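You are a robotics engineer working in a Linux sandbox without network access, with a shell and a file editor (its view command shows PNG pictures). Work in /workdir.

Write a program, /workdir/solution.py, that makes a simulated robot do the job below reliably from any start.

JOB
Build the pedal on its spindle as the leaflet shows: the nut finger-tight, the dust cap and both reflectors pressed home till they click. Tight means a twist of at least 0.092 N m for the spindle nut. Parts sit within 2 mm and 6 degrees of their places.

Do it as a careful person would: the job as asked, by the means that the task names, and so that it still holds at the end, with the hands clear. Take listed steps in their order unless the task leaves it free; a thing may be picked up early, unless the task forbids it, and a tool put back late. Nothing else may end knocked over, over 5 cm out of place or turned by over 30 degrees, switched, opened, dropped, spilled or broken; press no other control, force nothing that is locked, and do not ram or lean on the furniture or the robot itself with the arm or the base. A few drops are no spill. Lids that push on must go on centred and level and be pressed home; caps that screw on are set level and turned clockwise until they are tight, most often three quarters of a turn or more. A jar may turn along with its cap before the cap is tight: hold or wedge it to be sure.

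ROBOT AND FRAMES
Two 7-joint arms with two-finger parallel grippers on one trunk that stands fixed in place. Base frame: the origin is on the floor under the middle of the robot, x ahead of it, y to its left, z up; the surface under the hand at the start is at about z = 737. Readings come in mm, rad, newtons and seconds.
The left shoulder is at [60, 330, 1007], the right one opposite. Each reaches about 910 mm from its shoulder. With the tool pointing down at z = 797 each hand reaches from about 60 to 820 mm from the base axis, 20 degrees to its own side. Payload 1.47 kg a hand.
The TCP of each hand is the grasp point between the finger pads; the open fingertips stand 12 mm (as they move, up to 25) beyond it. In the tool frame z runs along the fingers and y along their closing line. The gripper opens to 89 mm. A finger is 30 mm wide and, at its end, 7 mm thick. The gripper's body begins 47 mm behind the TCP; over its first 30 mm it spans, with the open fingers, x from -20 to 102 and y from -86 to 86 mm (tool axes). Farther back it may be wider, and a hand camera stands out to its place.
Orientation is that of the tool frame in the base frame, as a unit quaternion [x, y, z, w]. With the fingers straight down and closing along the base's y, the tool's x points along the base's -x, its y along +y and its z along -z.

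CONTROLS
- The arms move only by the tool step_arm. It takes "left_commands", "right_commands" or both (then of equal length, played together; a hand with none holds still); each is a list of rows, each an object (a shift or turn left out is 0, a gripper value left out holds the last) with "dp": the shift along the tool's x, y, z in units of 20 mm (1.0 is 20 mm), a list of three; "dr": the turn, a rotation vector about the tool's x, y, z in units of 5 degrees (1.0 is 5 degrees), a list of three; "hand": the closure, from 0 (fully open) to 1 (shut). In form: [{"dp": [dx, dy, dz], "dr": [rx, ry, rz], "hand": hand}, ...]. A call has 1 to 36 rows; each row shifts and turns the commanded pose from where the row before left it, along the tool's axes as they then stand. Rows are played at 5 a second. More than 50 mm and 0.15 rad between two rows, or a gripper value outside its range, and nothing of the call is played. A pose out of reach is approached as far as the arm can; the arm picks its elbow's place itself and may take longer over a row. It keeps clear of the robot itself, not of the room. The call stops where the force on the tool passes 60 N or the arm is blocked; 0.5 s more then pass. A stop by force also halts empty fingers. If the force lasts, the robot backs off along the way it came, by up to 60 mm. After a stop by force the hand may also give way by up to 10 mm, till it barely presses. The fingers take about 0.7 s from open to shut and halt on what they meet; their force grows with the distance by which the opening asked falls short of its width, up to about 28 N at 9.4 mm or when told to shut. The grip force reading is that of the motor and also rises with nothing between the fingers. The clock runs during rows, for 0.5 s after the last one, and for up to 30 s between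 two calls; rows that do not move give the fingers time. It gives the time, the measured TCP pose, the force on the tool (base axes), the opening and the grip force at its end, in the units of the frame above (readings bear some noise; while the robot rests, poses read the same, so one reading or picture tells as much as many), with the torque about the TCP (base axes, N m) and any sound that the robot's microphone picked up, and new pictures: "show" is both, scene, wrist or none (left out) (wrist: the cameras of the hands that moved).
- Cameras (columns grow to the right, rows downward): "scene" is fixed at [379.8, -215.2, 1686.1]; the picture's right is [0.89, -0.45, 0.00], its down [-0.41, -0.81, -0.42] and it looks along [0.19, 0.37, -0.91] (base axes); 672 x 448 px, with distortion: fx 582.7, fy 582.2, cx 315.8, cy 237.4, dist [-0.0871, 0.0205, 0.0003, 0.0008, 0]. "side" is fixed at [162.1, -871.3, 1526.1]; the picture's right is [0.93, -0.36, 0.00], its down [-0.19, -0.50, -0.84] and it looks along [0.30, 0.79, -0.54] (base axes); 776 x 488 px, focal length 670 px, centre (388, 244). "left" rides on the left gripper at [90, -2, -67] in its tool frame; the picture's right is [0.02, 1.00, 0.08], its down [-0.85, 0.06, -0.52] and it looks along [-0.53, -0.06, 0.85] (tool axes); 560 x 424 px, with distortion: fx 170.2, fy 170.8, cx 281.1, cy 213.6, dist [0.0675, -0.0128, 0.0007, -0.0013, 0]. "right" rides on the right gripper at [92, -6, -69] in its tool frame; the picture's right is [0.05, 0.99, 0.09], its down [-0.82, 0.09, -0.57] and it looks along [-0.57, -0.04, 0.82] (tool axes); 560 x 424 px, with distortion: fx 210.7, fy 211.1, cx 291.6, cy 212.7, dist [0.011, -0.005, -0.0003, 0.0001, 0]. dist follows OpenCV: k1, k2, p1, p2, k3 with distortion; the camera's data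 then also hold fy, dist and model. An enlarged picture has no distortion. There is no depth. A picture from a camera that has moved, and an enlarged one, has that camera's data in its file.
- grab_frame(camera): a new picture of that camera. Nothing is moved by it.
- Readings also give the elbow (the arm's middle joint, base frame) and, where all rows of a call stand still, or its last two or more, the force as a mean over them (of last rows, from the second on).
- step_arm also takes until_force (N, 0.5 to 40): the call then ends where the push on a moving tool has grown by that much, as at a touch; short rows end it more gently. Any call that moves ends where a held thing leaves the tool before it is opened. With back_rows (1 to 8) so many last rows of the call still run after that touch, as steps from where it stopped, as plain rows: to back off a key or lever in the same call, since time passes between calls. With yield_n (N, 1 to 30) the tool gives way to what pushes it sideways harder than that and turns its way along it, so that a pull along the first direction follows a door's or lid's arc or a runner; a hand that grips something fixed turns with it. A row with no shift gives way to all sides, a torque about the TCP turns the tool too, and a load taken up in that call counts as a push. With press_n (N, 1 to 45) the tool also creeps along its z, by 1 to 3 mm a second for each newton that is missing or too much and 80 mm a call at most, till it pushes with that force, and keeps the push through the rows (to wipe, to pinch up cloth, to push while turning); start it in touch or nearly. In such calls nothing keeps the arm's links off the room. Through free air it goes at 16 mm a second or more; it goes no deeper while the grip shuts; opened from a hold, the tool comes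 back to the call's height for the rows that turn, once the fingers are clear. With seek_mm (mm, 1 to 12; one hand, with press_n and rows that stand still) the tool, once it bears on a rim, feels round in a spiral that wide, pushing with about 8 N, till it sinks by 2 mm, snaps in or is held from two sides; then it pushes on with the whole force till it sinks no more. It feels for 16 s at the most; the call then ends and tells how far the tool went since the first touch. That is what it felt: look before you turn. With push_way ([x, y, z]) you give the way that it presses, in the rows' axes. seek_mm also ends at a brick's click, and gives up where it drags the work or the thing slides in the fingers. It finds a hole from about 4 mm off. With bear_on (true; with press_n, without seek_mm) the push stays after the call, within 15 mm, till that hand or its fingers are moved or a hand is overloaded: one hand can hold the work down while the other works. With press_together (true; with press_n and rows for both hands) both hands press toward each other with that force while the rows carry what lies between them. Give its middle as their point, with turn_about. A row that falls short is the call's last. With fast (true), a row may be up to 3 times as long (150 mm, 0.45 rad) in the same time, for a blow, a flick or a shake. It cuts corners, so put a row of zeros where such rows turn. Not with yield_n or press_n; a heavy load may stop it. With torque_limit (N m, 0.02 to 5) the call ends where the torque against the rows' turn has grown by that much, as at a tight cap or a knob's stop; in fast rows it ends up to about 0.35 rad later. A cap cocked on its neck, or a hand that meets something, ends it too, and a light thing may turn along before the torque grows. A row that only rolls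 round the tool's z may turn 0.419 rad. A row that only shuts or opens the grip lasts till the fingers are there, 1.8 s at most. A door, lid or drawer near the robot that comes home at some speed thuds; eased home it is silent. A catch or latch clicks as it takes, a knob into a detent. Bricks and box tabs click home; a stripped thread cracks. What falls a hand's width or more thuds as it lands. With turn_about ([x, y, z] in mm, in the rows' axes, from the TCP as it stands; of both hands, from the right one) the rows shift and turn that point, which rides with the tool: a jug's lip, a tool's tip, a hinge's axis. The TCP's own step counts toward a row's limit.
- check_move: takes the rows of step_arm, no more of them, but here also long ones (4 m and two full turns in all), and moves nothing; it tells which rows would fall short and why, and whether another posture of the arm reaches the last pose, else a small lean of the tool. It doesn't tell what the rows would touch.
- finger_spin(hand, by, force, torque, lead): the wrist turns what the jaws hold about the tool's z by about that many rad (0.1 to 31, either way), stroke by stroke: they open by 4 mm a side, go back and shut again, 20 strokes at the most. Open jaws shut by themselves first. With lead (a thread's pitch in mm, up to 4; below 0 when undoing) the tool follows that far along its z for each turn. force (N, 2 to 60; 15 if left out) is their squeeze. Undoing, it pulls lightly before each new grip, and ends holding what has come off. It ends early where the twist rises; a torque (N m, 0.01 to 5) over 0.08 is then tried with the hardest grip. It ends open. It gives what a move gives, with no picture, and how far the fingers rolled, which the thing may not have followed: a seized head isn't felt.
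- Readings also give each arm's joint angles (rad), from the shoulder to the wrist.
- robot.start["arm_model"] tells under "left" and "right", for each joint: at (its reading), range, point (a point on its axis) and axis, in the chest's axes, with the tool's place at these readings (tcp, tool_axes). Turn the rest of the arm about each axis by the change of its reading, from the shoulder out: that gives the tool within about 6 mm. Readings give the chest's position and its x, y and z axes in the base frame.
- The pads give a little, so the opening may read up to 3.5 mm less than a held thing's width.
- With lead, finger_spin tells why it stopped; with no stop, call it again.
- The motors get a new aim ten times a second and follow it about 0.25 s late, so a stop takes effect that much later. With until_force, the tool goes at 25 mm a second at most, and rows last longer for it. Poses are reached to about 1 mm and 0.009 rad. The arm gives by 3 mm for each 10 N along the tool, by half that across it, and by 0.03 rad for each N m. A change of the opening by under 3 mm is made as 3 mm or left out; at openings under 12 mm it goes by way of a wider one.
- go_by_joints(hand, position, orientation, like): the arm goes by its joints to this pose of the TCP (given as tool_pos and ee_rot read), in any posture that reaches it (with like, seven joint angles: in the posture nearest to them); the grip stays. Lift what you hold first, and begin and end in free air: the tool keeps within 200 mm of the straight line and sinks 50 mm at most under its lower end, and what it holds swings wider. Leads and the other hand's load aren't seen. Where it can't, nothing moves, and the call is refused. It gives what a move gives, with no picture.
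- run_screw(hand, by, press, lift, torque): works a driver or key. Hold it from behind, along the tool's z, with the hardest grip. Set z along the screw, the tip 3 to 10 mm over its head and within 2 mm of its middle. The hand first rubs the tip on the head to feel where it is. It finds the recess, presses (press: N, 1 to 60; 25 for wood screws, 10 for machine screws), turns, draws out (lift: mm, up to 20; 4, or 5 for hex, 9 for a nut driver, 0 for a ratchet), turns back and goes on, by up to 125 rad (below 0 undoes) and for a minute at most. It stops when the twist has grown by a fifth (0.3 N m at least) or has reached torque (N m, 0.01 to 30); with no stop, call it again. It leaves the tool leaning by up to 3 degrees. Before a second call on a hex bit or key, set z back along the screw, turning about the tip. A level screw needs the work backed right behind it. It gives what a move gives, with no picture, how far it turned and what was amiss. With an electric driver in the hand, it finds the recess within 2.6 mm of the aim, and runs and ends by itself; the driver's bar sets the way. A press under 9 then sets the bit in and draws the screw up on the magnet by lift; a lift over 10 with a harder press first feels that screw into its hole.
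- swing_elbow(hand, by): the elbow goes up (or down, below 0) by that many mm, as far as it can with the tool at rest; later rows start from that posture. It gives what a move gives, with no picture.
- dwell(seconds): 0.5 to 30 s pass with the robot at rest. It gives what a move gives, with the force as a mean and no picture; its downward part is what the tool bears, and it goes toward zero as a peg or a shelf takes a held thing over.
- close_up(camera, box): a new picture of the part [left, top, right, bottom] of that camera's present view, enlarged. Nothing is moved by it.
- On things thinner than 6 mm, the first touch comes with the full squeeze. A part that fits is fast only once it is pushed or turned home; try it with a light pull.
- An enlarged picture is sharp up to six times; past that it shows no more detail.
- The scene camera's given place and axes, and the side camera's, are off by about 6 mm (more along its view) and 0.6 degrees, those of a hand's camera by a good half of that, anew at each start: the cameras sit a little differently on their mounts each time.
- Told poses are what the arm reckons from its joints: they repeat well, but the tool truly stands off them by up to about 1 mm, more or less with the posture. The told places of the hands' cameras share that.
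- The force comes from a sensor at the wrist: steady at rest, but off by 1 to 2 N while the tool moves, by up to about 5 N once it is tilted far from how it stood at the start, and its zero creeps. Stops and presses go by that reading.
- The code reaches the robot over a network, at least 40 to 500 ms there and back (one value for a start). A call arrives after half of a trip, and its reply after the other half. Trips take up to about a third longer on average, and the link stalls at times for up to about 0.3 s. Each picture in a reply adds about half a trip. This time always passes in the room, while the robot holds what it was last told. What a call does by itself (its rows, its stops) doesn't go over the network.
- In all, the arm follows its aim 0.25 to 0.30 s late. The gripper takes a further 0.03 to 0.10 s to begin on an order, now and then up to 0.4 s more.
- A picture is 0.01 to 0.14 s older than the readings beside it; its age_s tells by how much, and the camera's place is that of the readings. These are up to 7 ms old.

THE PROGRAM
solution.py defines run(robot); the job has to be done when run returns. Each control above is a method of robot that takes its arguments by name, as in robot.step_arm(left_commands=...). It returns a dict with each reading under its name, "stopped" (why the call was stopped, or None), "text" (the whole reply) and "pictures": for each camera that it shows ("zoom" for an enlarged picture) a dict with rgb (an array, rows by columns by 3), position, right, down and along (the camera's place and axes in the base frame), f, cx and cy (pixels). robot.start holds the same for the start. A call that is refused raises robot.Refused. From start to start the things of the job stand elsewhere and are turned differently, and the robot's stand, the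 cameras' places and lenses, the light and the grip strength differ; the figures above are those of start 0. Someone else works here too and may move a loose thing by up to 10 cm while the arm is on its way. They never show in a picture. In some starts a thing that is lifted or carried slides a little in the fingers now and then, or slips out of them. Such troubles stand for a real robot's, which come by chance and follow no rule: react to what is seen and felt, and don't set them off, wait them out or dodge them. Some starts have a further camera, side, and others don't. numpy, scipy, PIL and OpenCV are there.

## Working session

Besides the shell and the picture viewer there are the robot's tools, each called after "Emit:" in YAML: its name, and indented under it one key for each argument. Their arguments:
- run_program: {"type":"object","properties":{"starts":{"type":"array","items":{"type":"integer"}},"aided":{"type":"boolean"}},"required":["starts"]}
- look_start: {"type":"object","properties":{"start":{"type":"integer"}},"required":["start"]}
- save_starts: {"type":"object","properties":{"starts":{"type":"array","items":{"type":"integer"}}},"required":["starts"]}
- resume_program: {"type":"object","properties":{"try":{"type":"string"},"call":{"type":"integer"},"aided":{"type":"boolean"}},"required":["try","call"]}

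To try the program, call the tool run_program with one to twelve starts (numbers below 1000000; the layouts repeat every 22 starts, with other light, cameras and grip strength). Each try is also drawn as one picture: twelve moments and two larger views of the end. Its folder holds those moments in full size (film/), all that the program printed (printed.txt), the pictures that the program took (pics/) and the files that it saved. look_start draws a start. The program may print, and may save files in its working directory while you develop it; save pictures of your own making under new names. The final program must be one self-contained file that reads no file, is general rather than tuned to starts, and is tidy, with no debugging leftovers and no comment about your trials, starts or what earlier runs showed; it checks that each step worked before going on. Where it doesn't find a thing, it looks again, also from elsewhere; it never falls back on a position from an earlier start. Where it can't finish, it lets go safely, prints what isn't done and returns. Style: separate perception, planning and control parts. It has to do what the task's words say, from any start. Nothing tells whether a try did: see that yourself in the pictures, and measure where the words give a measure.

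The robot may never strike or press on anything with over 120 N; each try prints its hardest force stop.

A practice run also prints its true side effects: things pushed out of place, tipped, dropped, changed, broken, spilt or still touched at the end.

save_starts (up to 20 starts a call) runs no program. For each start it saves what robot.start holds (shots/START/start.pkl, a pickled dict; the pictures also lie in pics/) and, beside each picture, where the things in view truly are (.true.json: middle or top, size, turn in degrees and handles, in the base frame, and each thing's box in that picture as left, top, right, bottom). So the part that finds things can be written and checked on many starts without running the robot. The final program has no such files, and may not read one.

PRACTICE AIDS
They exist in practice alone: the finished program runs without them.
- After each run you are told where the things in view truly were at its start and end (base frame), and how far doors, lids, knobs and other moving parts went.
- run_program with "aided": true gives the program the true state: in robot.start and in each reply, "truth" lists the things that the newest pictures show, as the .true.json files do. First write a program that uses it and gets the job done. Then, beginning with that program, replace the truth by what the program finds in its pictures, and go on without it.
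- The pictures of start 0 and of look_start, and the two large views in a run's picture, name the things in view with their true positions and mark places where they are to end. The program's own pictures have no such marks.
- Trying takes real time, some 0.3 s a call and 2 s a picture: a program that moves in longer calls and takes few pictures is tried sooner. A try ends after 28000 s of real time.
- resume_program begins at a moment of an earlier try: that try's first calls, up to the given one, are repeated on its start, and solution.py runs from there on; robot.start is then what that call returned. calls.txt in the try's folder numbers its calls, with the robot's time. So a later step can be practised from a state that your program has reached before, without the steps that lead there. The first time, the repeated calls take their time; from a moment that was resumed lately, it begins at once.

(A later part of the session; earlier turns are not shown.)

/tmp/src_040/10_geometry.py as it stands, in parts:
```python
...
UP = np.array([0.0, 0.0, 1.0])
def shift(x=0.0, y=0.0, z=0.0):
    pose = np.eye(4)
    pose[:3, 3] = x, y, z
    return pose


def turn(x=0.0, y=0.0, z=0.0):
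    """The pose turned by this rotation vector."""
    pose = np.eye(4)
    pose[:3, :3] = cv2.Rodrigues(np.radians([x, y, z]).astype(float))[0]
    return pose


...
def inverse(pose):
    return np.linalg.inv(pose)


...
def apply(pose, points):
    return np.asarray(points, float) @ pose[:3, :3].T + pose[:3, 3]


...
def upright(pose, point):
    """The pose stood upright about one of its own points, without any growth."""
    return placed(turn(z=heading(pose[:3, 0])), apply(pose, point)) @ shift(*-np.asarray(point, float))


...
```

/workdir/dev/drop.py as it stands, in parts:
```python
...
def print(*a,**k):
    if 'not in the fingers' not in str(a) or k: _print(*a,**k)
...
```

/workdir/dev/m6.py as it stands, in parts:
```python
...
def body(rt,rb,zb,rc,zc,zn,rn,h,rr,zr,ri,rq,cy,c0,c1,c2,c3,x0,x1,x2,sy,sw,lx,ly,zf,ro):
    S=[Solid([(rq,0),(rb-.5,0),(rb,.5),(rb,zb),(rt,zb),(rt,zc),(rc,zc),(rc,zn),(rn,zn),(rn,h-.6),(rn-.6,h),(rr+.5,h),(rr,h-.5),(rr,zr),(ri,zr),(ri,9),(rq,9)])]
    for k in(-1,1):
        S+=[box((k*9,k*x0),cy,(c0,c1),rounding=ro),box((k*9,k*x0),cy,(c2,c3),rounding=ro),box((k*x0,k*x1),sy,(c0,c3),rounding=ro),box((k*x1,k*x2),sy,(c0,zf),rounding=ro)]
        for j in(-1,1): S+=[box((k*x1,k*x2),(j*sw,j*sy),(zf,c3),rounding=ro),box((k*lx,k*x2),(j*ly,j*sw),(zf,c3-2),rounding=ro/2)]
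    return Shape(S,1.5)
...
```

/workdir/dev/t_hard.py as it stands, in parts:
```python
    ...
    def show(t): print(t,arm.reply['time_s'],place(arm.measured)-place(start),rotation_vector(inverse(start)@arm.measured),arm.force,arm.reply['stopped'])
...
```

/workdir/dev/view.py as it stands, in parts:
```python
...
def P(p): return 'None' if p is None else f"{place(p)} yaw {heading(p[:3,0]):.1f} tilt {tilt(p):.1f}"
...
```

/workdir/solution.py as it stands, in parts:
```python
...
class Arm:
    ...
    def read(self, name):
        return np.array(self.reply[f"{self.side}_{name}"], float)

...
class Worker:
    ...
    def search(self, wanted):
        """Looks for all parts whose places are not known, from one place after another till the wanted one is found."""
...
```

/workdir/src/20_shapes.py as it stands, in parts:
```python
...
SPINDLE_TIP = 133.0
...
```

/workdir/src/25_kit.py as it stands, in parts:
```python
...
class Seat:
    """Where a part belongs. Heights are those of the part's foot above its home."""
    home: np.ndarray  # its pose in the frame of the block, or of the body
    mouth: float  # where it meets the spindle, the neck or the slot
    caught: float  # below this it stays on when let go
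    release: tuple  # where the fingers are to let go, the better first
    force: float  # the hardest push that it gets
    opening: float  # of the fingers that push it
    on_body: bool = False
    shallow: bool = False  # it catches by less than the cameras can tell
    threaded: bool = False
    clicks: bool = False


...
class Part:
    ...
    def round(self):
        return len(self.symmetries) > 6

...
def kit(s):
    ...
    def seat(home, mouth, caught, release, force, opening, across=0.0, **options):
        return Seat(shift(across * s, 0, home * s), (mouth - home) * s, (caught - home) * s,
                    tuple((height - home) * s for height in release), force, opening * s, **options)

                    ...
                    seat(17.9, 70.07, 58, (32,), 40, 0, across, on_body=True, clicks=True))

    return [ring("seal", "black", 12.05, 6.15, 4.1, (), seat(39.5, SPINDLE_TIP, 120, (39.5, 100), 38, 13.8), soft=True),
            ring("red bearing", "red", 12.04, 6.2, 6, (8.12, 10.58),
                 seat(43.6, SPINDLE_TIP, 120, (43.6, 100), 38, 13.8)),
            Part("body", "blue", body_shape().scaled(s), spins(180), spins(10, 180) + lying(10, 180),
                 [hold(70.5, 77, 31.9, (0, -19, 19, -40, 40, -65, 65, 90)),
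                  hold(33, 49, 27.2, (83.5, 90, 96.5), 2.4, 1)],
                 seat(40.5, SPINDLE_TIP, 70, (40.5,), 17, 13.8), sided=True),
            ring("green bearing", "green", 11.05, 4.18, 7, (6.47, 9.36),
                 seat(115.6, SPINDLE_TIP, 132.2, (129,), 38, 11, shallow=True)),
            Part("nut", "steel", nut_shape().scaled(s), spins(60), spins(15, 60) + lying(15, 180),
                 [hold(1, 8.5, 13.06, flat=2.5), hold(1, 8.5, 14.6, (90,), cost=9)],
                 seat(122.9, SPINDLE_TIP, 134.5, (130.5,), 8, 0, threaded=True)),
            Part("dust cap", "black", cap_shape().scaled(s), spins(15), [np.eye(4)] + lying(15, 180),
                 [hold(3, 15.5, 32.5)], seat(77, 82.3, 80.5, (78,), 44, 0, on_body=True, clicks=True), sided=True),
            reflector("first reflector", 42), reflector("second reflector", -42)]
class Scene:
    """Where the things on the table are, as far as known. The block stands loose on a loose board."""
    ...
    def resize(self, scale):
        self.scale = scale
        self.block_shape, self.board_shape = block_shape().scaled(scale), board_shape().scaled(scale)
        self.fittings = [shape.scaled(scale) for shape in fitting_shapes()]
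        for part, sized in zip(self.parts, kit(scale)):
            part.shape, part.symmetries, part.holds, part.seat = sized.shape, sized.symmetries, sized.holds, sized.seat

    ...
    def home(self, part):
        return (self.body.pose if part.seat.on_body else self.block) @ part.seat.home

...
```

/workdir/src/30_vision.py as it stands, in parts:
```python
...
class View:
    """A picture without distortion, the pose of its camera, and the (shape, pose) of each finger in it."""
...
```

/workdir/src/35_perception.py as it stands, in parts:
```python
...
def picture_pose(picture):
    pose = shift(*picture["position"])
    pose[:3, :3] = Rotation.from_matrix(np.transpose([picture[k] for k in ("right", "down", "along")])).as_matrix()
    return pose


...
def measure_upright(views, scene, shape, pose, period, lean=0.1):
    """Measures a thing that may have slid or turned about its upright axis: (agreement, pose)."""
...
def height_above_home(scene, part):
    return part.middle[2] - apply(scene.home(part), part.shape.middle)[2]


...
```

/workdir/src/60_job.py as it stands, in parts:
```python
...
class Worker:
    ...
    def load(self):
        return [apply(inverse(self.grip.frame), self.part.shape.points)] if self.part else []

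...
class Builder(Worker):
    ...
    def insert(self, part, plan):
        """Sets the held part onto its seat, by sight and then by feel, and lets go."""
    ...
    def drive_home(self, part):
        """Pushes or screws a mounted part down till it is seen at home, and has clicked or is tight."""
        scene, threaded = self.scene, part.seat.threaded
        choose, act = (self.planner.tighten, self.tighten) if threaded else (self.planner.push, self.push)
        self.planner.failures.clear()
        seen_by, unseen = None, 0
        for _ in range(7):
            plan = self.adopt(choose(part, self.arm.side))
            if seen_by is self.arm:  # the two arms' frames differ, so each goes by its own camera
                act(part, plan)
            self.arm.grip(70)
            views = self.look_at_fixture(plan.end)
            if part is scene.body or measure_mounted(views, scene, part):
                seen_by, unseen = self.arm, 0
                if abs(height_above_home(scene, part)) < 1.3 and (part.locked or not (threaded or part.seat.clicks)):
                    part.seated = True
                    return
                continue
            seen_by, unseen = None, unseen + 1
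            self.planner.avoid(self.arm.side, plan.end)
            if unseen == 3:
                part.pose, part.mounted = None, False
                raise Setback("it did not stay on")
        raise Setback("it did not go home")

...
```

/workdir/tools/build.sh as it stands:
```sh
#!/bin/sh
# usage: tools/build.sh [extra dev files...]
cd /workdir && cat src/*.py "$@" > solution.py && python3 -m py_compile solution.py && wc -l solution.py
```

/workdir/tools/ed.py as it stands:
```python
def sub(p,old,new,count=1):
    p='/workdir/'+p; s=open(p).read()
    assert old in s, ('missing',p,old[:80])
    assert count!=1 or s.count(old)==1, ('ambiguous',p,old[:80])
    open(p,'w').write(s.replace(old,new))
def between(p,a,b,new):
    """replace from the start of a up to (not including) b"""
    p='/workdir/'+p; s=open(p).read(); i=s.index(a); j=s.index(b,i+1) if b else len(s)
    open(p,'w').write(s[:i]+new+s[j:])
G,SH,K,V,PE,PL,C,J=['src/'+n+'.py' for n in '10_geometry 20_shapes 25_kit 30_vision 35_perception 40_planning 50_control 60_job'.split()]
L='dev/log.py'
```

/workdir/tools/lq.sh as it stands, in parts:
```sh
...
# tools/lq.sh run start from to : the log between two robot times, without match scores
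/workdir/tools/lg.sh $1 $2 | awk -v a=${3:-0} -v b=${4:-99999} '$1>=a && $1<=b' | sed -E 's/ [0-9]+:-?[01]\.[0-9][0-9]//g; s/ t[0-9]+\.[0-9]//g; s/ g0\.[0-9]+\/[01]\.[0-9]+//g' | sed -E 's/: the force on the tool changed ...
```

```bash
cd /workdir && cat src/00_head.py; tools/build.sh; awk 'length>120{print FILENAME": "FNR}' solution.py; python3 -m pyflakes solution.py 2>&1 | head; python3 - <<'E'
import ast,re,collections
src=open('/workdir/solution.py').read(); t=ast.parse(src)
names=[n.name for n in ast.walk(t) if isinstance(n,(ast.FunctionDef,ast.ClassDef))]
for n in t.body:
    if isinstance(n,ast.Assign):
        for x in ast.walk(n.targets[0]):
            if isinstance(x,ast.Name): names.append(x.id)
    if isinstance(n,(ast.Import,ast.ImportFrom)): names+= [(a.asname or a.name) for a in n.names]
use=collections.Counter([n.id for n in ast.walk(t) if isinstance(n,ast.Name) and isinstance(n.ctx,ast.Load)]+[n.attr for n in ast.walk(t) if isinstance(n,ast.Attribute)])
print('unused',[n for n in names if not use[n]])
for f in ast.walk(t):
    if isinstance(f,ast.FunctionDef):
        loads={n.id for n in ast.walk(f) if isinstance(n,ast.Name) and isinstance(n.ctx,ast.Load)}
        st={n.id for n in ast.walk(f) if isinstance(n,ast.Name) and isinstance(n.ctx,ast.Store)}|{a.arg for a in f.args.args}
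        if st-loads-{'_','self'}: print(f.name,st-loads-{'_','self'})
print([l for l in src.split('\n') if re.search(r'(#|""").*\b(run|trial|start \d|earlier|debug|TODO|truth)\b',l)])
print([l.strip() for l in src.split('\n') if 'print(' in l or 'open(' in l])
E
```

```text
"""Builds a bicycle pedal on its spindle with a two-armed robot.

Parts of this file, each using only those before it:
  geometry    poses and small helpers
  shapes      models of the parts, the block, the board and the gripper
  kit         where each part belongs and how it may be held; the scene as far as it is known
  perception  finds and measures things in the pictures of the hand cameras
  planning    chooses hands, grips and free spots, within reach and clear of other things
  control     moves one arm: free motion, gripping, pushing by feel
  job         the leaflet's steps, each checked and repeated where needed

Units are mm, degrees and newtons. A pose is a 4 x 4 matrix in the base frame.
"""
import functools
import itertools
import re
from dataclasses import dataclass, replace

import cv2
import numpy as np
from scipy import ndimage
from scipy.spatial.transform import Rotation

2351 solution.py
python3.13: No module named pyflakes
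unused ['run', '__init__', '__init__', '__init__', '__init__', '__init__', '__init__', '__init__', '__init__', '__init__', '__init__', '__init__']
['        """Moves slowly to the pose, or to a touch just short of it. From an earlier touch it backs off."""']
['print(f"{part.name}: {setback}")', 'print(f"withdrawing: {setback}")', 'print(f"{undone.pop(0)}: fitted")', 'print(f"Stopped, as {setback}. Not done: {\', \'.join(undone)}.")']
```

```bash
cd /workdir && cp solution.py solution_065.bak
```

```text
(no output)
```

Emit:
run_program:
  starts: [20,21,42,43,231,232,233,234,235,236,237,238]

```text
start 20: the program ran to its end; ended at 1414 s after 970 calls; force stops 0; side effects: none; picture: runs/065_start20/film.png
truly, at the start (base frame, mm): pedal seal middle [693.0, 99.0, 755.0], turned 98.0 degrees; red sealed bearing middle [622.0, 103.0, 756.0], turned 69.0 degrees; pedal body middle [731.0, 189.0, 774.0], turned -107.0 degrees; green sealed bearing middle [608.0, -177.0, 757.0], turned -99.0 degrees; spindle nut middle [733.0, 76.0, 750.0], turned -92.0 degrees; dust cap middle [655.0, -262.0, 744.0], turned -150.0 degrees; pedal reflector middle [745.0, -144.0, 771.0], turned 94.0 degrees; pedal reflector middle [768.0, -165.0, 771.0], turned 95.0 degrees; spindle block middle [669.0, -40.0, 810.0], turned -93.0 degrees; pedal board middle [698.0, -42.0, 747.0], turned -93.0 degrees
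truly, at the end (base frame, mm): pedal seal middle [671.0, -39.0, 786.0], turned 123.0 degrees; red sealed bearing middle [670.0, -39.0, 791.0], turned 53.0 degrees; pedal body middle [670.0, -39.0, 825.0], turned -92.0 degrees; green sealed bearing middle [670.0, -39.0, 861.0], turned -86.0 degrees; spindle nut middle [670.0, -39.0, 869.0], turned 145.0 degrees; dust cap middle [670.0, -39.0, 870.0], turned -136.0 degrees; pedal reflector middle [669.0, -79.0, 828.0], turned 85.0 degrees; pedal reflector middle [672.0, 2.0, 828.0], turned 90.0 degrees
seal: fitted
red bearing: fitted
body: the spindle did not show where it was
body: fitted
green bearing: fitted
nut: it could not be taken from where it was last seen
nut: fitted
dust cap: fitted
first reflector: fitted
second reflector: fitted

start 21: the program ran to its end; ended at 1491 s after 924 calls; force stops 0; side effects: none; picture: runs/065_start21/film.png
truly, at the start (base frame, mm): pedal seal middle [552.0, -49.0, 765.0], turned 77.0 degrees; red sealed bearing middle [530.0, 230.0, 766.0], turned -69.0 degrees; pedal body middle [729.0, 193.0, 795.0], turned -105.0 degrees; green sealed bearing middle [598.0, 235.0, 766.0], turned 101.0 degrees; spindle nut middle [503.0, 168.0, 759.0], turned -176.0 degrees; dust cap middle [675.0, 331.0, 753.0], turned -174.0 degrees; pedal reflector middle [708.0, 4.0, 780.0], turned 93.0 degrees; pedal reflector middle [717.0, -24.0, 780.0], turned 86.0 degrees; spindle block middle [594.0, 94.0, 819.0], turned -86.0 degrees; pedal board middle [623.0, 97.0, 756.0], turned -86.0 degrees
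truly, at the end (base frame, mm): pedal seal middle [597.0, 93.0, 796.0], turned 86.0 degrees; red sealed bearing middle [597.0, 93.0, 800.0], turned -93.0 degrees; pedal body middle [597.0, 93.0, 834.0], turned 94.0 degrees; green sealed bearing middle [597.0, 93.0, 871.0], turned 66.0 degrees; spindle nut middle [596.0, 93.0, 879.0], turned -76.0 degrees; dust cap middle [597.0, 93.0, 879.0], turned 149.0 degrees; pedal reflector middle [594.0, 133.0, 837.0], turned 94.0 degrees; pedal reflector middle [599.0, 53.0, 837.0], turned 94.0 degrees
seal: fitted
red bearing: fitted
body: fitted
green bearing: fitted
nut: fitted
dust cap: fitted
first reflector: fitted
second reflector: fitted

start 42: the program ran to its end; ended at 1755 s after 1081 calls; force stops 0; side effects: none; picture: runs/065_start42/film.png
truly, at the start (base frame, mm): pedal seal middle [693.0, 99.0, 755.0], turned 98.0 degrees; red sealed bearing middle [623.0, 103.0, 756.0], turned 69.0 degrees; pedal body middle [731.0, 189.0, 774.0], turned -107.0 degrees; green sealed bearing middle [608.0, -177.0, 757.0], turned -99.0 degrees; spindle nut middle [733.0, 76.0, 750.0], turned -92.0 degrees; dust cap middle [655.0, -262.0, 744.0], turned -150.0 degrees; pedal reflector middle [745.0, -144.0, 771.0], turned 94.0 degrees; pedal reflector middle [768.0, -165.0, 771.0], turned 96.0 degrees; spindle block middle [669.0, -40.0, 810.0], turned -93.0 degrees; pedal board middle [698.0, -42.0, 747.0], turned -93.0 degrees
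truly, at the end (base frame, mm): pedal seal middle [663.0, -42.0, 786.0], turned 48.0 degrees; red sealed bearing middle [663.0, -42.0, 791.0], turned 77.0 degrees; pedal body middle [663.0, -43.0, 825.0], turned 85.0 degrees; green sealed bearing middle [663.0, -43.0, 862.0], turned -47.0 degrees; spindle nut middle [663.0, -43.0, 869.0], turned 40.0 degrees; dust cap middle [663.0, -43.0, 870.0], turned -161.0 degrees; pedal reflector middle [667.0, -2.0, 828.0], turned 85.0 degrees; pedal reflector middle [660.0, -83.0, 828.0], turned 85.0 degrees
seal: fitted
red bearing: fitted
body: fitted
green bearing: it has turned in the fingers
green bearing: fitted
nut: fitted
dust cap: fitted
first reflector: the first reflector is not in the fingers
first reflector: fitted
second reflector: fitted

start 43: the program ran to its end; ended at 1553 s after 1093 calls; force stops 0; side effects: none; picture: runs/065_start43/film.png
truly, at the start (base frame, mm): pedal seal middle [552.0, -48.0, 765.0], turned 77.0 degrees; red sealed bearing middle [530.0, 230.0, 766.0], turned -69.0 degrees; pedal body middle [728.0, 193.0, 795.0], turned -105.0 degrees; green sealed bearing middle [598.0, 236.0, 766.0], turned 101.0 degrees; spindle nut middle [502.0, 168.0, 759.0], turned -176.0 degrees; dust cap middle [675.0, 331.0, 753.0], turned -174.0 degrees; pedal reflector middle [708.0, 4.0, 780.0], turned 93.0 degrees; pedal reflector middle [717.0, -24.0, 780.0], turned 86.0 degrees; spindle block middle [594.0, 94.0, 819.0], turned -86.0 degrees; pedal board middle [623.0, 97.0, 756.0], turned -86.0 degrees
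truly, at the end (base frame, mm): pedal seal middle [593.0, 95.0, 796.0], turned 110.0 degrees; red sealed bearing middle [593.0, 95.0, 800.0], turned -73.0 degrees; pedal body middle [593.0, 96.0, 834.0], turned -88.0 degrees; green sealed bearing middle [593.0, 96.0, 871.0], turned 115.0 degrees; spindle nut middle [593.0, 95.0, 879.0], turned 17.0 degrees; dust cap middle [593.0, 96.0, 879.0], turned 145.0 degrees; pedal reflector middle [594.0, 55.0, 837.0], turned 92.0 degrees; pedal reflector middle [591.0, 136.0, 837.0], turned 91.0 degrees
seal: fitted
red bearing: fitted
body: the body is not in the fingers
body: fitted
green bearing: fitted
nut: fitted
dust cap: fitted
first reflector: fitted
second reflector: fitted

start 231: the program ran to its end; ended at 1557 s after 958 calls; force stops 0; side effects: none; picture: runs/065_start231/film.png
truly, at the start (base frame, mm): pedal seal middle [508.0, -100.0, 769.0], turned 90.0 degrees; red sealed bearing middle [600.0, 169.0, 770.0], turned 83.0 degrees; pedal body middle [696.0, -64.0, 799.0], turned 113.0 degrees; green sealed bearing middle [663.0, 147.0, 770.0], turned 63.0 degrees; spindle nut middle [766.0, 86.0, 763.0], turned 81.0 degrees; dust cap middle [488.0, 128.0, 758.0], turned 150.0 degrees; pedal reflector middle [653.0, -119.0, 784.0], turned 70.0 degrees; pedal reflector middle [641.0, -142.0, 784.0], turned 81.0 degrees; spindle block middle [604.0, 18.0, 824.0], turned -109.0 degrees; pedal board middle [632.0, 8.0, 760.0], turned -109.0 degrees
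truly, at the end (base frame, mm): pedal seal middle [611.0, 21.0, 800.0], turned 130.0 degrees; red sealed bearing middle [611.0, 21.0, 805.0], turned 61.0 degrees; pedal body middle [611.0, 21.0, 839.0], turned 70.0 degrees; green sealed bearing middle [611.0, 21.0, 876.0], turned 37.0 degrees; spindle nut middle [610.0, 21.0, 884.0], turned -48.0 degrees; dust cap middle [611.0, 20.0, 884.0], turned 135.0 degrees; pedal reflector middle [624.0, 59.0, 842.0], turned 71.0 degrees; pedal reflector middle [597.0, -18.0, 842.0], turned 69.0 degrees
seal: fitted
red bearing: fitted
body: fitted
green bearing: fitted
nut: fitted
dust cap: fitted
first reflector: fitted
second reflector: fitted

start 232: the program ran to its end; ended at 2082 s after 1483 calls; force stops 0; side effects: none; picture: runs/065_start232/film.png
truly, at the start (base frame, mm): pedal seal middle [600.0, 175.0, 755.0], turned -101.0 degrees; red sealed bearing middle [666.0, 163.0, 756.0], turned -83.0 degrees; pedal body middle [757.0, 168.0, 786.0], turned 48.0 degrees; green sealed bearing middle [547.0, -107.0, 757.0], turned -116.0 degrees; spindle nut middle [699.0, 119.0, 750.0], turned -111.0 degrees; dust cap middle [628.0, -154.0, 756.0], turned -167.0 degrees; pedal reflector middle [696.0, -95.0, 771.0], turned 96.0 degrees; pedal reflector middle [688.0, -146.0, 771.0], turned -91.0 degrees; spindle block middle [627.0, 24.0, 811.0], turned -101.0 degrees
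truly, at the end (base frame, mm): pedal seal middle [631.0, 25.0, 788.0], turned -79.0 degrees; red sealed bearing middle [631.0, 25.0, 792.0], turned -79.0 degrees; pedal body middle [631.0, 24.0, 827.0], turned -99.0 degrees; green sealed bearing middle [631.0, 24.0, 864.0], turned -113.0 degrees; spindle nut middle [631.0, 25.0, 872.0], turned -117.0 degrees; dust cap middle [631.0, 24.0, 873.0], turned -154.0 degrees; pedal reflector middle [637.0, 65.0, 831.0], turned 81.0 degrees; pedal reflector middle [625.0, -17.0, 830.0], turned -99.0 degrees
seal: fitted
red bearing: fitted
body: it did not go home
body: it did not go home
body: fitted
green bearing: fitted
nut: fitted
dust cap: fitted
first reflector: fitted
second reflector: fitted

start 233: the program ran to its end; ended at 1743 s after 1328 calls; force stops 0; side effects: none; picture: runs/065_start233/film.png
truly, at the start (base frame, mm): pedal seal middle [561.0, 174.0, 756.0], turned -97.0 degrees; red sealed bearing middle [527.0, -110.0, 757.0], turned -80.0 degrees; pedal body middle [748.0, 247.0, 750.0], turned 142.0 degrees; green sealed bearing middle [629.0, 167.0, 757.0], turned -74.0 degrees; spindle nut middle [782.0, 21.0, 739.0], turned -115.0 degrees; dust cap middle [547.0, 119.0, 756.0], turned 20.0 degrees; pedal reflector middle [692.0, -76.0, 772.0], turned 76.0 degrees; pedal reflector middle [677.0, -108.0, 772.0], turned 65.0 degrees; spindle block middle [598.0, 26.0, 812.0], turned -97.0 degrees
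truly, at the end (base frame, mm): pedal seal middle [616.0, 39.0, 788.0], turned -124.0 degrees; red sealed bearing middle [616.0, 39.0, 793.0], turned -83.0 degrees; pedal body middle [616.0, 39.0, 827.0], turned 83.0 degrees; green sealed bearing middle [616.0, 38.0, 865.0], turned -136.0 degrees; spindle nut middle [616.0, 39.0, 873.0], turned -53.0 degrees; dust cap middle [616.0, 38.0, 874.0], turned 52.0 degrees; pedal reflector middle [611.0, -2.0, 830.0], turned 81.0 degrees; pedal reflector middle [621.0, 80.0, 831.0], turned 83.0 degrees
seal: fitted
red bearing: fitted
body: fitted
green bearing: fitted
nut: fitted
dust cap: it could not be taken from where it was last seen
dust cap: fitted
first reflector: fitted
second reflector: fitted

start 234: the program ran to its end; ended at 1266 s after 873 calls; force stops 0; side effects: none; picture: runs/065_start234/film.png
truly, at the start (base frame, mm): pedal seal middle [553.0, 98.0, 762.0], turned -81.0 degrees; red sealed bearing middle [595.0, -167.0, 763.0], turned -64.0 degrees; pedal body middle [660.0, 202.0, 780.0], turned 178.0 degrees; green sealed bearing middle [617.0, 108.0, 764.0], turned -96.0 degrees; spindle nut middle [659.0, -232.0, 746.0], turned 76.0 degrees; dust cap middle [787.0, 27.0, 752.0], turned 96.0 degrees; pedal reflector middle [715.0, -99.0, 777.0], turned 116.0 degrees; pedal reflector middle [764.0, -129.0, 777.0], turned 111.0 degrees; spindle block middle [624.0, -27.0, 814.0], turned -81.0 degrees
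truly, at the end (base frame, mm): pedal seal middle [628.0, -26.0, 792.0], turned -99.0 degrees; red sealed bearing middle [628.0, -26.0, 796.0], turned -52.0 degrees; pedal body middle [628.0, -26.0, 829.0], turned 99.0 degrees; green sealed bearing middle [628.0, -26.0, 863.0], turned -110.0 degrees; spindle nut middle [628.0, -26.0, 871.0], turned 62.0 degrees; dust cap middle [628.0, -25.0, 872.0], turned 95.0 degrees; pedal reflector middle [622.0, 12.0, 831.0], turned 101.0 degrees; pedal reflector middle [634.0, -64.0, 832.0], turned 97.0 degrees
seal: fitted
red bearing: fitted
body: fitted
green bearing: fitted
nut: fitted
dust cap: fitted
first reflector: fitted
second reflector: fitted

start 235: the program ran to its end; ended at 1375 s after 908 calls; force stops 0; side effects: none; picture: runs/065_start235/film.png
truly, at the start (base frame, mm): pedal seal middle [568.0, -203.0, 771.0], turned 57.0 degrees; red sealed bearing middle [618.0, 88.0, 772.0], turned -73.0 degrees; pedal body middle [731.0, 135.0, 802.0], turned 134.0 degrees; green sealed bearing middle [551.0, 84.0, 772.0], turned -87.0 degrees; spindle nut middle [807.0, -15.0, 753.0], turned 7.0 degrees; dust cap middle [523.0, 41.0, 771.0], turned -33.0 degrees; pedal reflector middle [724.0, -140.0, 787.0], turned 89.0 degrees; pedal reflector middle [743.0, -211.0, 787.0], turned 78.0 degrees; spindle block middle [614.0, -57.0, 827.0], turned -87.0 degrees; pedal board middle [644.0, -55.0, 762.0], turned -87.0 degrees
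truly, at the end (base frame, mm): pedal seal middle [615.0, -56.0, 803.0], turned 79.0 degrees; red sealed bearing middle [616.0, -56.0, 808.0], turned -45.0 degrees; pedal body middle [616.0, -56.0, 843.0], turned 93.0 degrees; green sealed bearing middle [615.0, -56.0, 880.0], turned -96.0 degrees; spindle nut middle [616.0, -56.0, 889.0], turned -27.0 degrees; dust cap middle [615.0, -56.0, 889.0], turned -83.0 degrees; pedal reflector middle [618.0, -98.0, 846.0], turned 93.0 degrees; pedal reflector middle [613.0, -14.0, 846.0], turned 93.0 degrees
seal: fitted
red bearing: fitted
body: fitted
green bearing: fitted
nut: it could not be taken from where it was last seen
nut: it could not be taken from where it was last seen
nut: fitted
dust cap: fitted
first reflector: fitted
second reflector: fitted

start 236: the program ran to its end; ended at 1578 s after 963 calls; force stops 0; side effects: none; picture: runs/065_start236/film.png
truly, at the start (base frame, mm): pedal seal middle [586.0, -199.0, 763.0], turned -93.0 degrees; red sealed bearing middle [545.0, 82.0, 764.0], turned -103.0 degrees; pedal body middle [559.0, 191.0, 781.0], turned 94.0 degrees; green sealed bearing middle [614.0, 92.0, 764.0], turned 112.0 degrees; spindle nut middle [700.0, -178.0, 757.0], turned -158.0 degrees; dust cap middle [527.0, 12.0, 763.0], turned 105.0 degrees; pedal reflector middle [739.0, -119.0, 778.0], turned 97.0 degrees; pedal reflector middle [756.0, -159.0, 778.0], turned 115.0 degrees; spindle block middle [619.0, -51.0, 818.0], turned -82.0 degrees; pedal board middle [648.0, -46.0, 754.0], turned -82.0 degrees
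truly, at the end (base frame, mm): pedal seal middle [622.0, -49.0, 794.0], turned -75.0 degrees; red sealed bearing middle [622.0, -49.0, 799.0], turned -145.0 degrees; pedal body middle [622.0, -49.0, 833.0], turned -82.0 degrees; green sealed bearing middle [622.0, -49.0, 870.0], turned 80.0 degrees; spindle nut middle [622.0, -49.0, 878.0], turned -78.0 degrees; dust cap middle [622.0, -49.0, 879.0], turned 102.0 degrees; pedal reflector middle [617.0, -9.0, 836.0], turned 99.0 degrees; pedal reflector middle [628.0, -90.0, 836.0], turned 96.0 degrees
seal: fitted
red bearing: fitted
body: fitted
green bearing: fitted
nut: fitted
dust cap: fitted
first reflector: fitted
second reflector: fitted

start 237: the program ran to its end; ended at 1692 s after 1113 calls; force stops 0; side effects: none; picture: runs/065_start237/film.png
truly, at the start (base frame, mm): pedal seal middle [646.0, 110.0, 755.0], turned -102.0 degrees; red sealed bearing middle [585.0, -164.0, 756.0], turned -106.0 degrees; pedal body middle [548.0, 107.0, 774.0], turned 100.0 degrees; green sealed bearing middle [711.0, 96.0, 757.0], turned -106.0 degrees; spindle nut middle [778.0, 97.0, 750.0], turned -72.0 degrees; dust cap middle [711.0, -278.0, 744.0], turned 80.0 degrees; pedal reflector middle [731.0, -145.0, 771.0], turned 92.0 degrees; pedal reflector middle [742.0, -222.0, 771.0], turned 92.0 degrees; spindle block middle [667.0, -38.0, 810.0], turned -102.0 degrees; rusty bearing middle [710.0, -875.0, 758.0], turned 86.0 degrees
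truly, at the end (base frame, mm): pedal seal middle [674.0, -33.0, 786.0], turned -176.0 degrees; red sealed bearing middle [674.0, -33.0, 791.0], turned -43.0 degrees; pedal body middle [674.0, -33.0, 825.0], turned 79.0 degrees; green sealed bearing middle [674.0, -33.0, 861.0], turned -92.0 degrees; spindle nut middle [673.0, -34.0, 869.0], turned -145.0 degrees; dust cap middle [674.0, -34.0, 870.0], turned 85.0 degrees; pedal reflector middle [666.0, -73.0, 828.0], turned 78.0 degrees; pedal reflector middle [681.0, 6.0, 828.0], turned 79.0 degrees
seal: fitted
red bearing: fitted
body: fitted
green bearing: fitted
nut: fitted
dust cap: fitted
first reflector: fitted
second reflector: fitted

start 238: the program ran to its end; ended at 1502 s after 869 calls; force stops 0; side effects: none; picture: runs/065_start238/film.png
truly, at the start (base frame, mm): pedal seal middle [601.0, 231.0, 756.0], turned -98.0 degrees; red sealed bearing middle [564.0, -44.0, 757.0], turned 113.0 degrees; pedal body middle [791.0, 227.0, 785.0], turned -101.0 degrees; green sealed bearing middle [667.0, 222.0, 757.0], turned 83.0 degrees; spindle nut middle [639.0, 184.0, 751.0], turned -137.0 degrees; dust cap middle [576.0, -147.0, 745.0], turned 58.0 degrees; pedal reflector middle [707.0, -46.0, 771.0], turned -107.0 degrees; pedal reflector middle [713.0, -87.0, 771.0], turned 93.0 degrees; spindle block middle [635.0, 87.0, 810.0], turned -98.0 degrees; pedal board middle [663.0, 83.0, 747.0], turned -98.0 degrees
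truly, at the end (base frame, mm): pedal seal middle [637.0, 85.0, 786.0], turned -118.0 degrees; red sealed bearing middle [637.0, 86.0, 791.0], turned 119.0 degrees; pedal body middle [637.0, 86.0, 825.0], turned -100.0 degrees; green sealed bearing middle [637.0, 86.0, 861.0], turned 69.0 degrees; spindle nut middle [637.0, 86.0, 869.0], turned 89.0 degrees; dust cap middle [637.0, 86.0, 869.0], turned 111.0 degrees; pedal reflector middle [630.0, 46.0, 828.0], turned -100.0 degrees; pedal reflector middle [644.0, 125.0, 828.0], turned 80.0 degrees
seal: fitted
red bearing: fitted
body: fitted
green bearing: fitted
nut: fitted
dust cap: fitted
first reflector: fitted
second reflector: fitted
```

```bash
cd /workdir; ls runs/065_start20 runs/065_start20/film; ls runs/065_start20/pics | head -20; ls runs/065_start20/pics | wc -l
```

```text
runs/065_start20:
calls.txt
film
film.png
pics
printed.txt
solution.py

runs/065_start20/film:
00_0s.png
01_49s.png
02_89s.png
03_141s.png
04_221s.png
05_307s.png
06_479s.png
07_623s.png
08_766s.png
09_943s.png
10_1175s.png
11_1414s.png
000_left.json
000_left.png
000_right.json
000_right.png
000_scene.json
000_scene.png
000_side.json
000_side.png
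001_left.json
001_left.png
002_right.json
002_right.png
020_zoom.json
020_zoom.png
022_zoom.json
022_zoom.png
023_zoom.json
023_zoom.png
027_zoom.json
027_zoom.png
282
```

View /workdir/runs/065_start20/film.png

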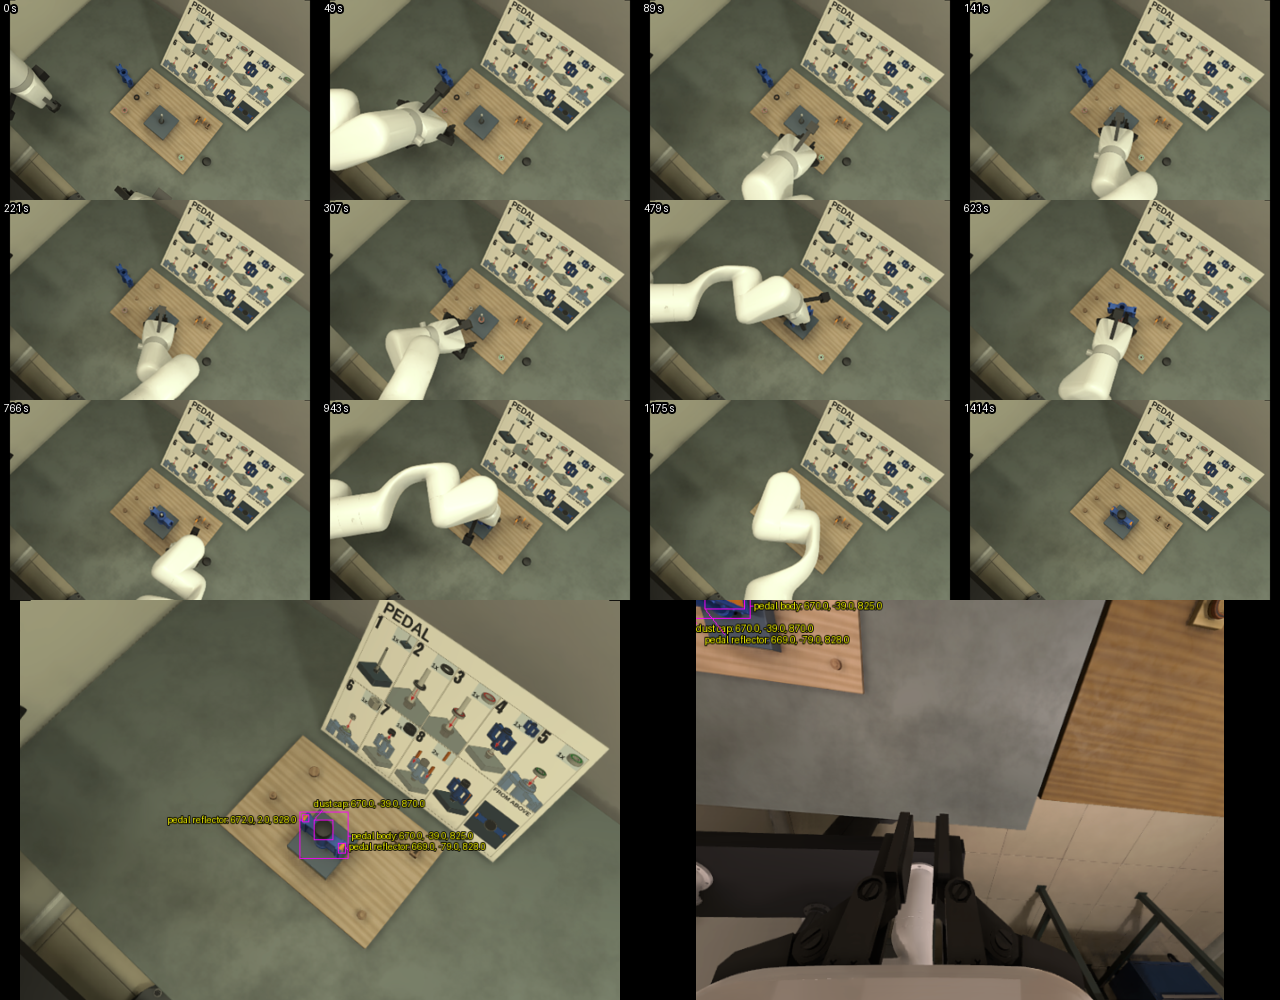

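```bash
cd /workdir && grep close_up runs/065_start232/calls.txt | awk '{printf "%s@%d ", $1,$2}' | cut -c1-1500; python3 - <<'E'
from PIL import Image
import glob
a=Image.open(sorted(glob.glob('/workdir/runs/065_start21/film/*.png'))[-1]); b=Image.open(sorted(glob.glob('/workdir/runs/065_start233/film/*.png'))[-1])
w,h=a.size; im=Image.new('RGB',(2*w,h)); im.paste(a,(0,0)); im.paste(b,(w,0)); im.save('/tmp/a.png'); print(im.size)
E
```

```text
14@22 16@24 17@24 20@28 21@29 25@35 28@44 29@45 30@45 31@46 32@46 33@46 34@51 35@55 36@58 37@60 38@61 39@62 40@63 41@65 46@74 48@76 59@94 61@96 62@99 64@101 89@129 91@131 92@131 96@138 98@140 291@329 293@331 323@374 325@376 334@395 337@399 347@415 350@419 351@420 353@423 386@454 388@456 519@588 521@590 531@615 533@617 545@647 547@649 548@650 550@653 585@686 588@689 620@731 622@733 655@776 657@778 690@827 692@829 726@874 728@876 760@917 762@919 790@961 792@963 796@972 799@976 832@1023 834@1025 869@1072 871@1074 906@1121 908@1123 943@1168 945@1170 974@1212 976@1214 1012@1262 1014@1264 1018@1273 1020@1275 1047@1313 1049@1315 1052@1328 1054@1330 1064@1350 1066@1352 1071@1363 1073@1365 1093@1391 1096@1394 1097@1397 1099@1399 1120@1419 1122@1421 1190@1497 1193@1501 1197@1509 1200@1513 1209@1529 1211@1531 1218@1544 1220@1546 1230@1561 1232@1563 1233@1566 1235@1568 1250@1585 1252@1587 1278@1785 1280@1787 1284@1796 1286@1798 1295@1814 1297@1816 1309@1839 1312@1843 1322@1859 1324@1861 1325@1864 1327@1866 1344@1883 1346@1885 1352@1896 1354@1898 1365@1914 1367@1916 1368@1921 1371@1925 1396@1951 1398@1953 1410@1972 1413@1976 1419@1989 1422@1992 1434@2012 1436@2014 1437@2016 1440@2021 1462@2044 1464@2046 1476@2067 1478@2069 
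(1280, 400)
```

View /tmp/a.png

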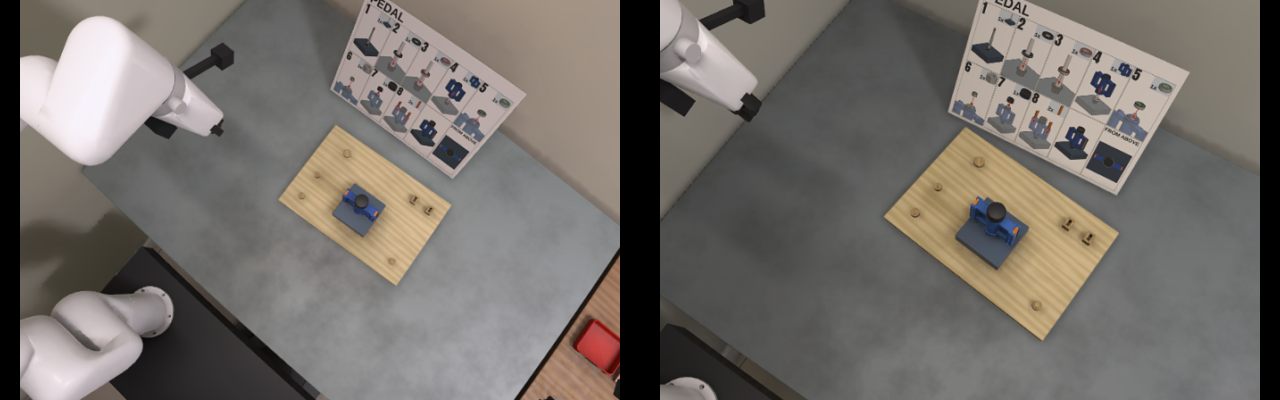

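```bash
cd /workdir && python3 - <<'E'
from PIL import Image
import glob,re
fs=sorted(glob.glob('/workdir/runs/065_start232/pics/*_zoom.png'),key=lambda f:int(re.search(r'(\d+)_zoom',f)[1]))
calls=[int(l.split()[0]) for l in open('/workdir/runs/065_start232/calls.txt') if 'close_up' in l]
print(len(fs),len(calls))
m=dict(zip(calls,fs))
sel=[519,521,585,588,622,834,1014,1049]
im=Image.new('RGB',(4*330,2*250))
for i,c in enumerate(sel): im.paste(Image.open(m[c]).resize((330,250)),(i%4*330,i//4*250))
im.save('/tmp/a.png')
E
```

```text
143 143
```

View /tmp/a.png

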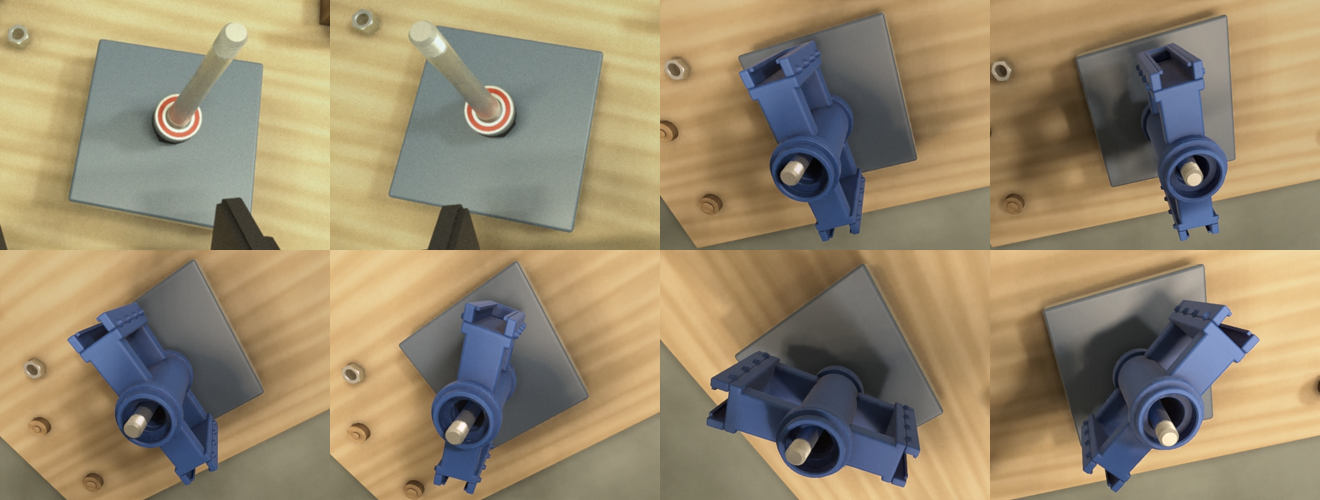

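```bash
cd /workdir && python3 - <<'E'
import glob,re,collections
H=collections.Counter(); show=[]
for f in sorted(glob.glob('runs/0[456]*/log.txt')):
    if int(f[5:8])<44: continue
    L=open(f).read().split('\n'); on=False; pushes=0; seq=[]; last=''
    for l in L:
        if 'touch body' in l and ' w 0 ' in l: on=True
        if 'transfer green' in l or ('touch body' in l and ' w 0 ' not in l): on=False
        if not on: continue
        m=re.search(r'fixture True.* body \[(.*?)\]',l)
        if m: seq.append('('+','.join(f'{float(x):.1f}' for x in m[1].split())+')'); last='f'
        m=re.search(r'press \[\s*\S+\s+(\S+).*?\] (\S+)',l)
        if m: seq.append(f'{float(m[1]):.0f}N:{m[2]}'); pushes+=last=='f'; last='p'
    if seq: H[pushes]+=1
    if pushes: show.append((pushes,f[5:-8],' '.join(seq)))
print(H)
for s in sorted(show,reverse=True)[:16]: print(s[0],s[1],s[2][:330])
E
```

```text
Counter({0: 37, 1: 26, 2: 1})
2 044_start165 (-2.9,-2.8,1.7) 14N:3.9 17N:4.5 (-1.5,-1.6,1.4) 14N:4.4 17N:3.7 (0.9,1.2,1.1)
1 064_start227 (-1.9,-3.7,8.8) 14N:4.0 17N:12.2 (0.7,0.8,0.3)
1 064_start216 (-0.4,-3.9,8.6) 14N:4.0 17N:12.2 (0.6,0.1,0.1)
1 064_start150 (3.8,1.2,8.6) 14N:3.7 17N:12.6 (0.6,-0.1,0.2)
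1 060_start221 (-3.6,-1.7,2.5) 14N:4.5 17N:4.2 (-1.9,-1.4,0.9)
1 060_start212 (1.1,3.5,8.2) 14N:4.1 17N:11.5 (0.4,0.1,-0.4)
1 060_start207 (4.0,-0.0,8.5) 14N:4.4 17N:11.7 (0.7,-0.5,0.3)
1 060_start204 (-1.2,-3.9,8.3) 14N:4.5 17N:10.9 (-0.1,-0.2,0.4)
1 054_start222 (2.6,-3.0,8.8) 14N:4.7 17N:12.4 (0.4,0.1,0.4)
1 054_start221 (-3.0,-2.6,1.6) 14N:5.6 17N:4.6 (-1.1,-1.4,1.1)
1 054_start216 (2.1,-3.5,8.5) 14N:3.9 17N:12.0 (0.4,-0.2,0.2)
1 054_start212 (-0.9,-3.9,8.0) 14N:11.7 17N:4.0 (0.4,-0.7,0.3)
1 054_start211 (3.1,2.6,8.9) 14N:3.0 17N:12.3 (-0.5,-0.8,0.5)
1 053_start206 (4.1,-1.1,8.5) 14N:12.3 17N:4.0 (0.8,0.3,0.3)
1 053_start205 (-2.2,3.2,8.4) 14N:11.9 17N:4.7 (0.8,0.0,0.2)
1 053_start203 (3.0,-2.2,8.8) 14N:4.5 17N:12.3 (0.2,0.5,0.4)
```

```bash
cd /workdir && cat > /tmp/m232.py <<'E'
import json,re
exec(open('/workdir/dev/view.py').read().split("if __name__")[0])
fs=sorted(glob.glob('/workdir/runs/065_start232/pics/*_zoom.png'),key=lambda f:int(re.search(r'(\d+)_zoom',f)[1]))
calls=[int(l.split()[0]) for l in open('/workdir/runs/065_start232/calls.txt') if 'close_up' in l]
m=dict(zip(calls,fs))
def V(c):
    j=json.load(open(m[c][:-4]+'.json')); j['rgb']=np.array(Image.open(m[c]).convert('RGB')); return View(j,picture_pose(j))
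sc=Scene(shift(631,25,746)@turn(z=-11),0.985)
cs=[c for c in calls if 585<=c<=1066]
for a,b in zip(cs[::2],cs[1::2]):
    vs=[V(a),V(b)]
    if sc.body.pose is None: sc.body.pose=sc.home(sc.body)@turn(z=90)
    s1,blk=measure_upright(vs,sc,sc.block_shape,sc.block,90); sc.block=upright(blk,np.zeros(3))
    s2,p=measure_upright(vs,sc,sc.body.shape,sc.body.pose,180,2); sc.body.pose=upright(p,UP*70)
    r=inverse(sc.home(sc.body))@p
    print(a,round(s1,2),round(s2,2),P(r),'top',apply(r,UP*74)[:2])
E
python3 /tmp/m232.py
```

```text
585 0.72 0.69 [ 0.26 -0.13  2.29] yaw 0.5 tilt 3.5 top [-3.56 -2.42]
620 0.76 0.72 [ 0.14 -0.41  1.92] yaw 0.5 tilt 3.3 top [-1.87 -4.14]
655 0.79 0.69 [ 0.03 -0.42  1.81] yaw -9.9 tilt 3.4 top [-1.   -4.63]
690 0.77 0.68 [ 0.31 -0.42  1.82] yaw -16.4 tilt 2.9 top [ 0.72 -4.09]
726 0.77 0.73 [ 0.01 -0.18  1.8 ] yaw -16.4 tilt 3.1 top [ 0.81 -4.08]
760 0.82 0.75 [ 0.16 -0.01  1.84] yaw -16.6 tilt 3.2 top [ 1.21 -3.96]
790 0.72 0.7 [ 0.14 -0.08  1.89] yaw -16.7 tilt 3.6 top [ 2.18 -4.25]
796 0.78 0.67 [-0.12 -0.26  1.57] yaw -16.7 tilt 3.5 top [ 1.56 -4.4 ]
832 0.73 0.66 [ 0.08 -0.26  1.62] yaw -48.5 tilt 3.2 top [ 1.59 -4.08]
869 0.8 0.74 [-0.   -0.15  1.6 ] yaw -48.9 tilt 3.3 top [ 2.44 -3.62]
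906 0.75 0.67 [ 0.16 -0.09  1.36] yaw -50.2 tilt 3.2 top [ 2.63 -3.41]
943 0.73 0.71 [ 0.17 -0.2   1.65] yaw -51.5 tilt 3.3 top [ 3.26 -3.12]
974 0.8 0.75 [-0.13  0.06  1.57] yaw -51.3 tilt 3.0 top [ 2.42 -2.8 ]
1012 0.71 0.73 [ 0.23 -0.05  1.56] yaw -51.4 tilt 3.3 top [ 3.35 -3.02]
1018 0.79 0.71 [-0.03 -0.17  1.36] yaw -51.5 tilt 3.2 top [ 2.81 -3.23]
1047 0.77 0.72 [ 0.53 -0.25  1.24] yaw -51.7 tilt 3.0 top [ 3.32 -2.97]
1052 0.78 0.68 [-0.03 -0.07  1.28] yaw -51.5 tilt 3.1 top [ 2.87 -2.82]
1064 0.62 0.68 [ 0.17 -0.3   0.98] yaw -90.0 tilt 3.0 top [ 2.86 -3.02]
```

```bash
cd /workdir && python3 - <<'E'
import sys; sys.path.insert(0,'/workdir/tools')
from ed import *
sub(K,'''    on_body: bool = False
''','''    slack: float = 1.3  # within this of its home it counts as there
    on_body: bool = False
''')
sub(K,'''seat(40.5, SPINDLE_TIP, 70, (40.5,), 17, 13.8), sided=True),''','''seat(40.5, SPINDLE_TIP, 70, (40.5,), 17, 13.8, slack=2.0), sided=True),  # it may lean, as yet''')
sub(J,'''                if abs(height_above_home(scene, part)) < 1.3 and (part.locked or not (threaded or part.seat.clicks)):
''','''                fast = part.locked or not (threaded or part.seat.clicks)
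                if fast and abs(height_above_home(scene, part)) < part.seat.slack:
''')
E
awk 'length>120{print FILENAME": "FNR}' src/*.py; tools/build.sh dev/log.py; rm -rf src_066.bak; cp -r src src_066.bak
```

```text
2457 solution.py
```

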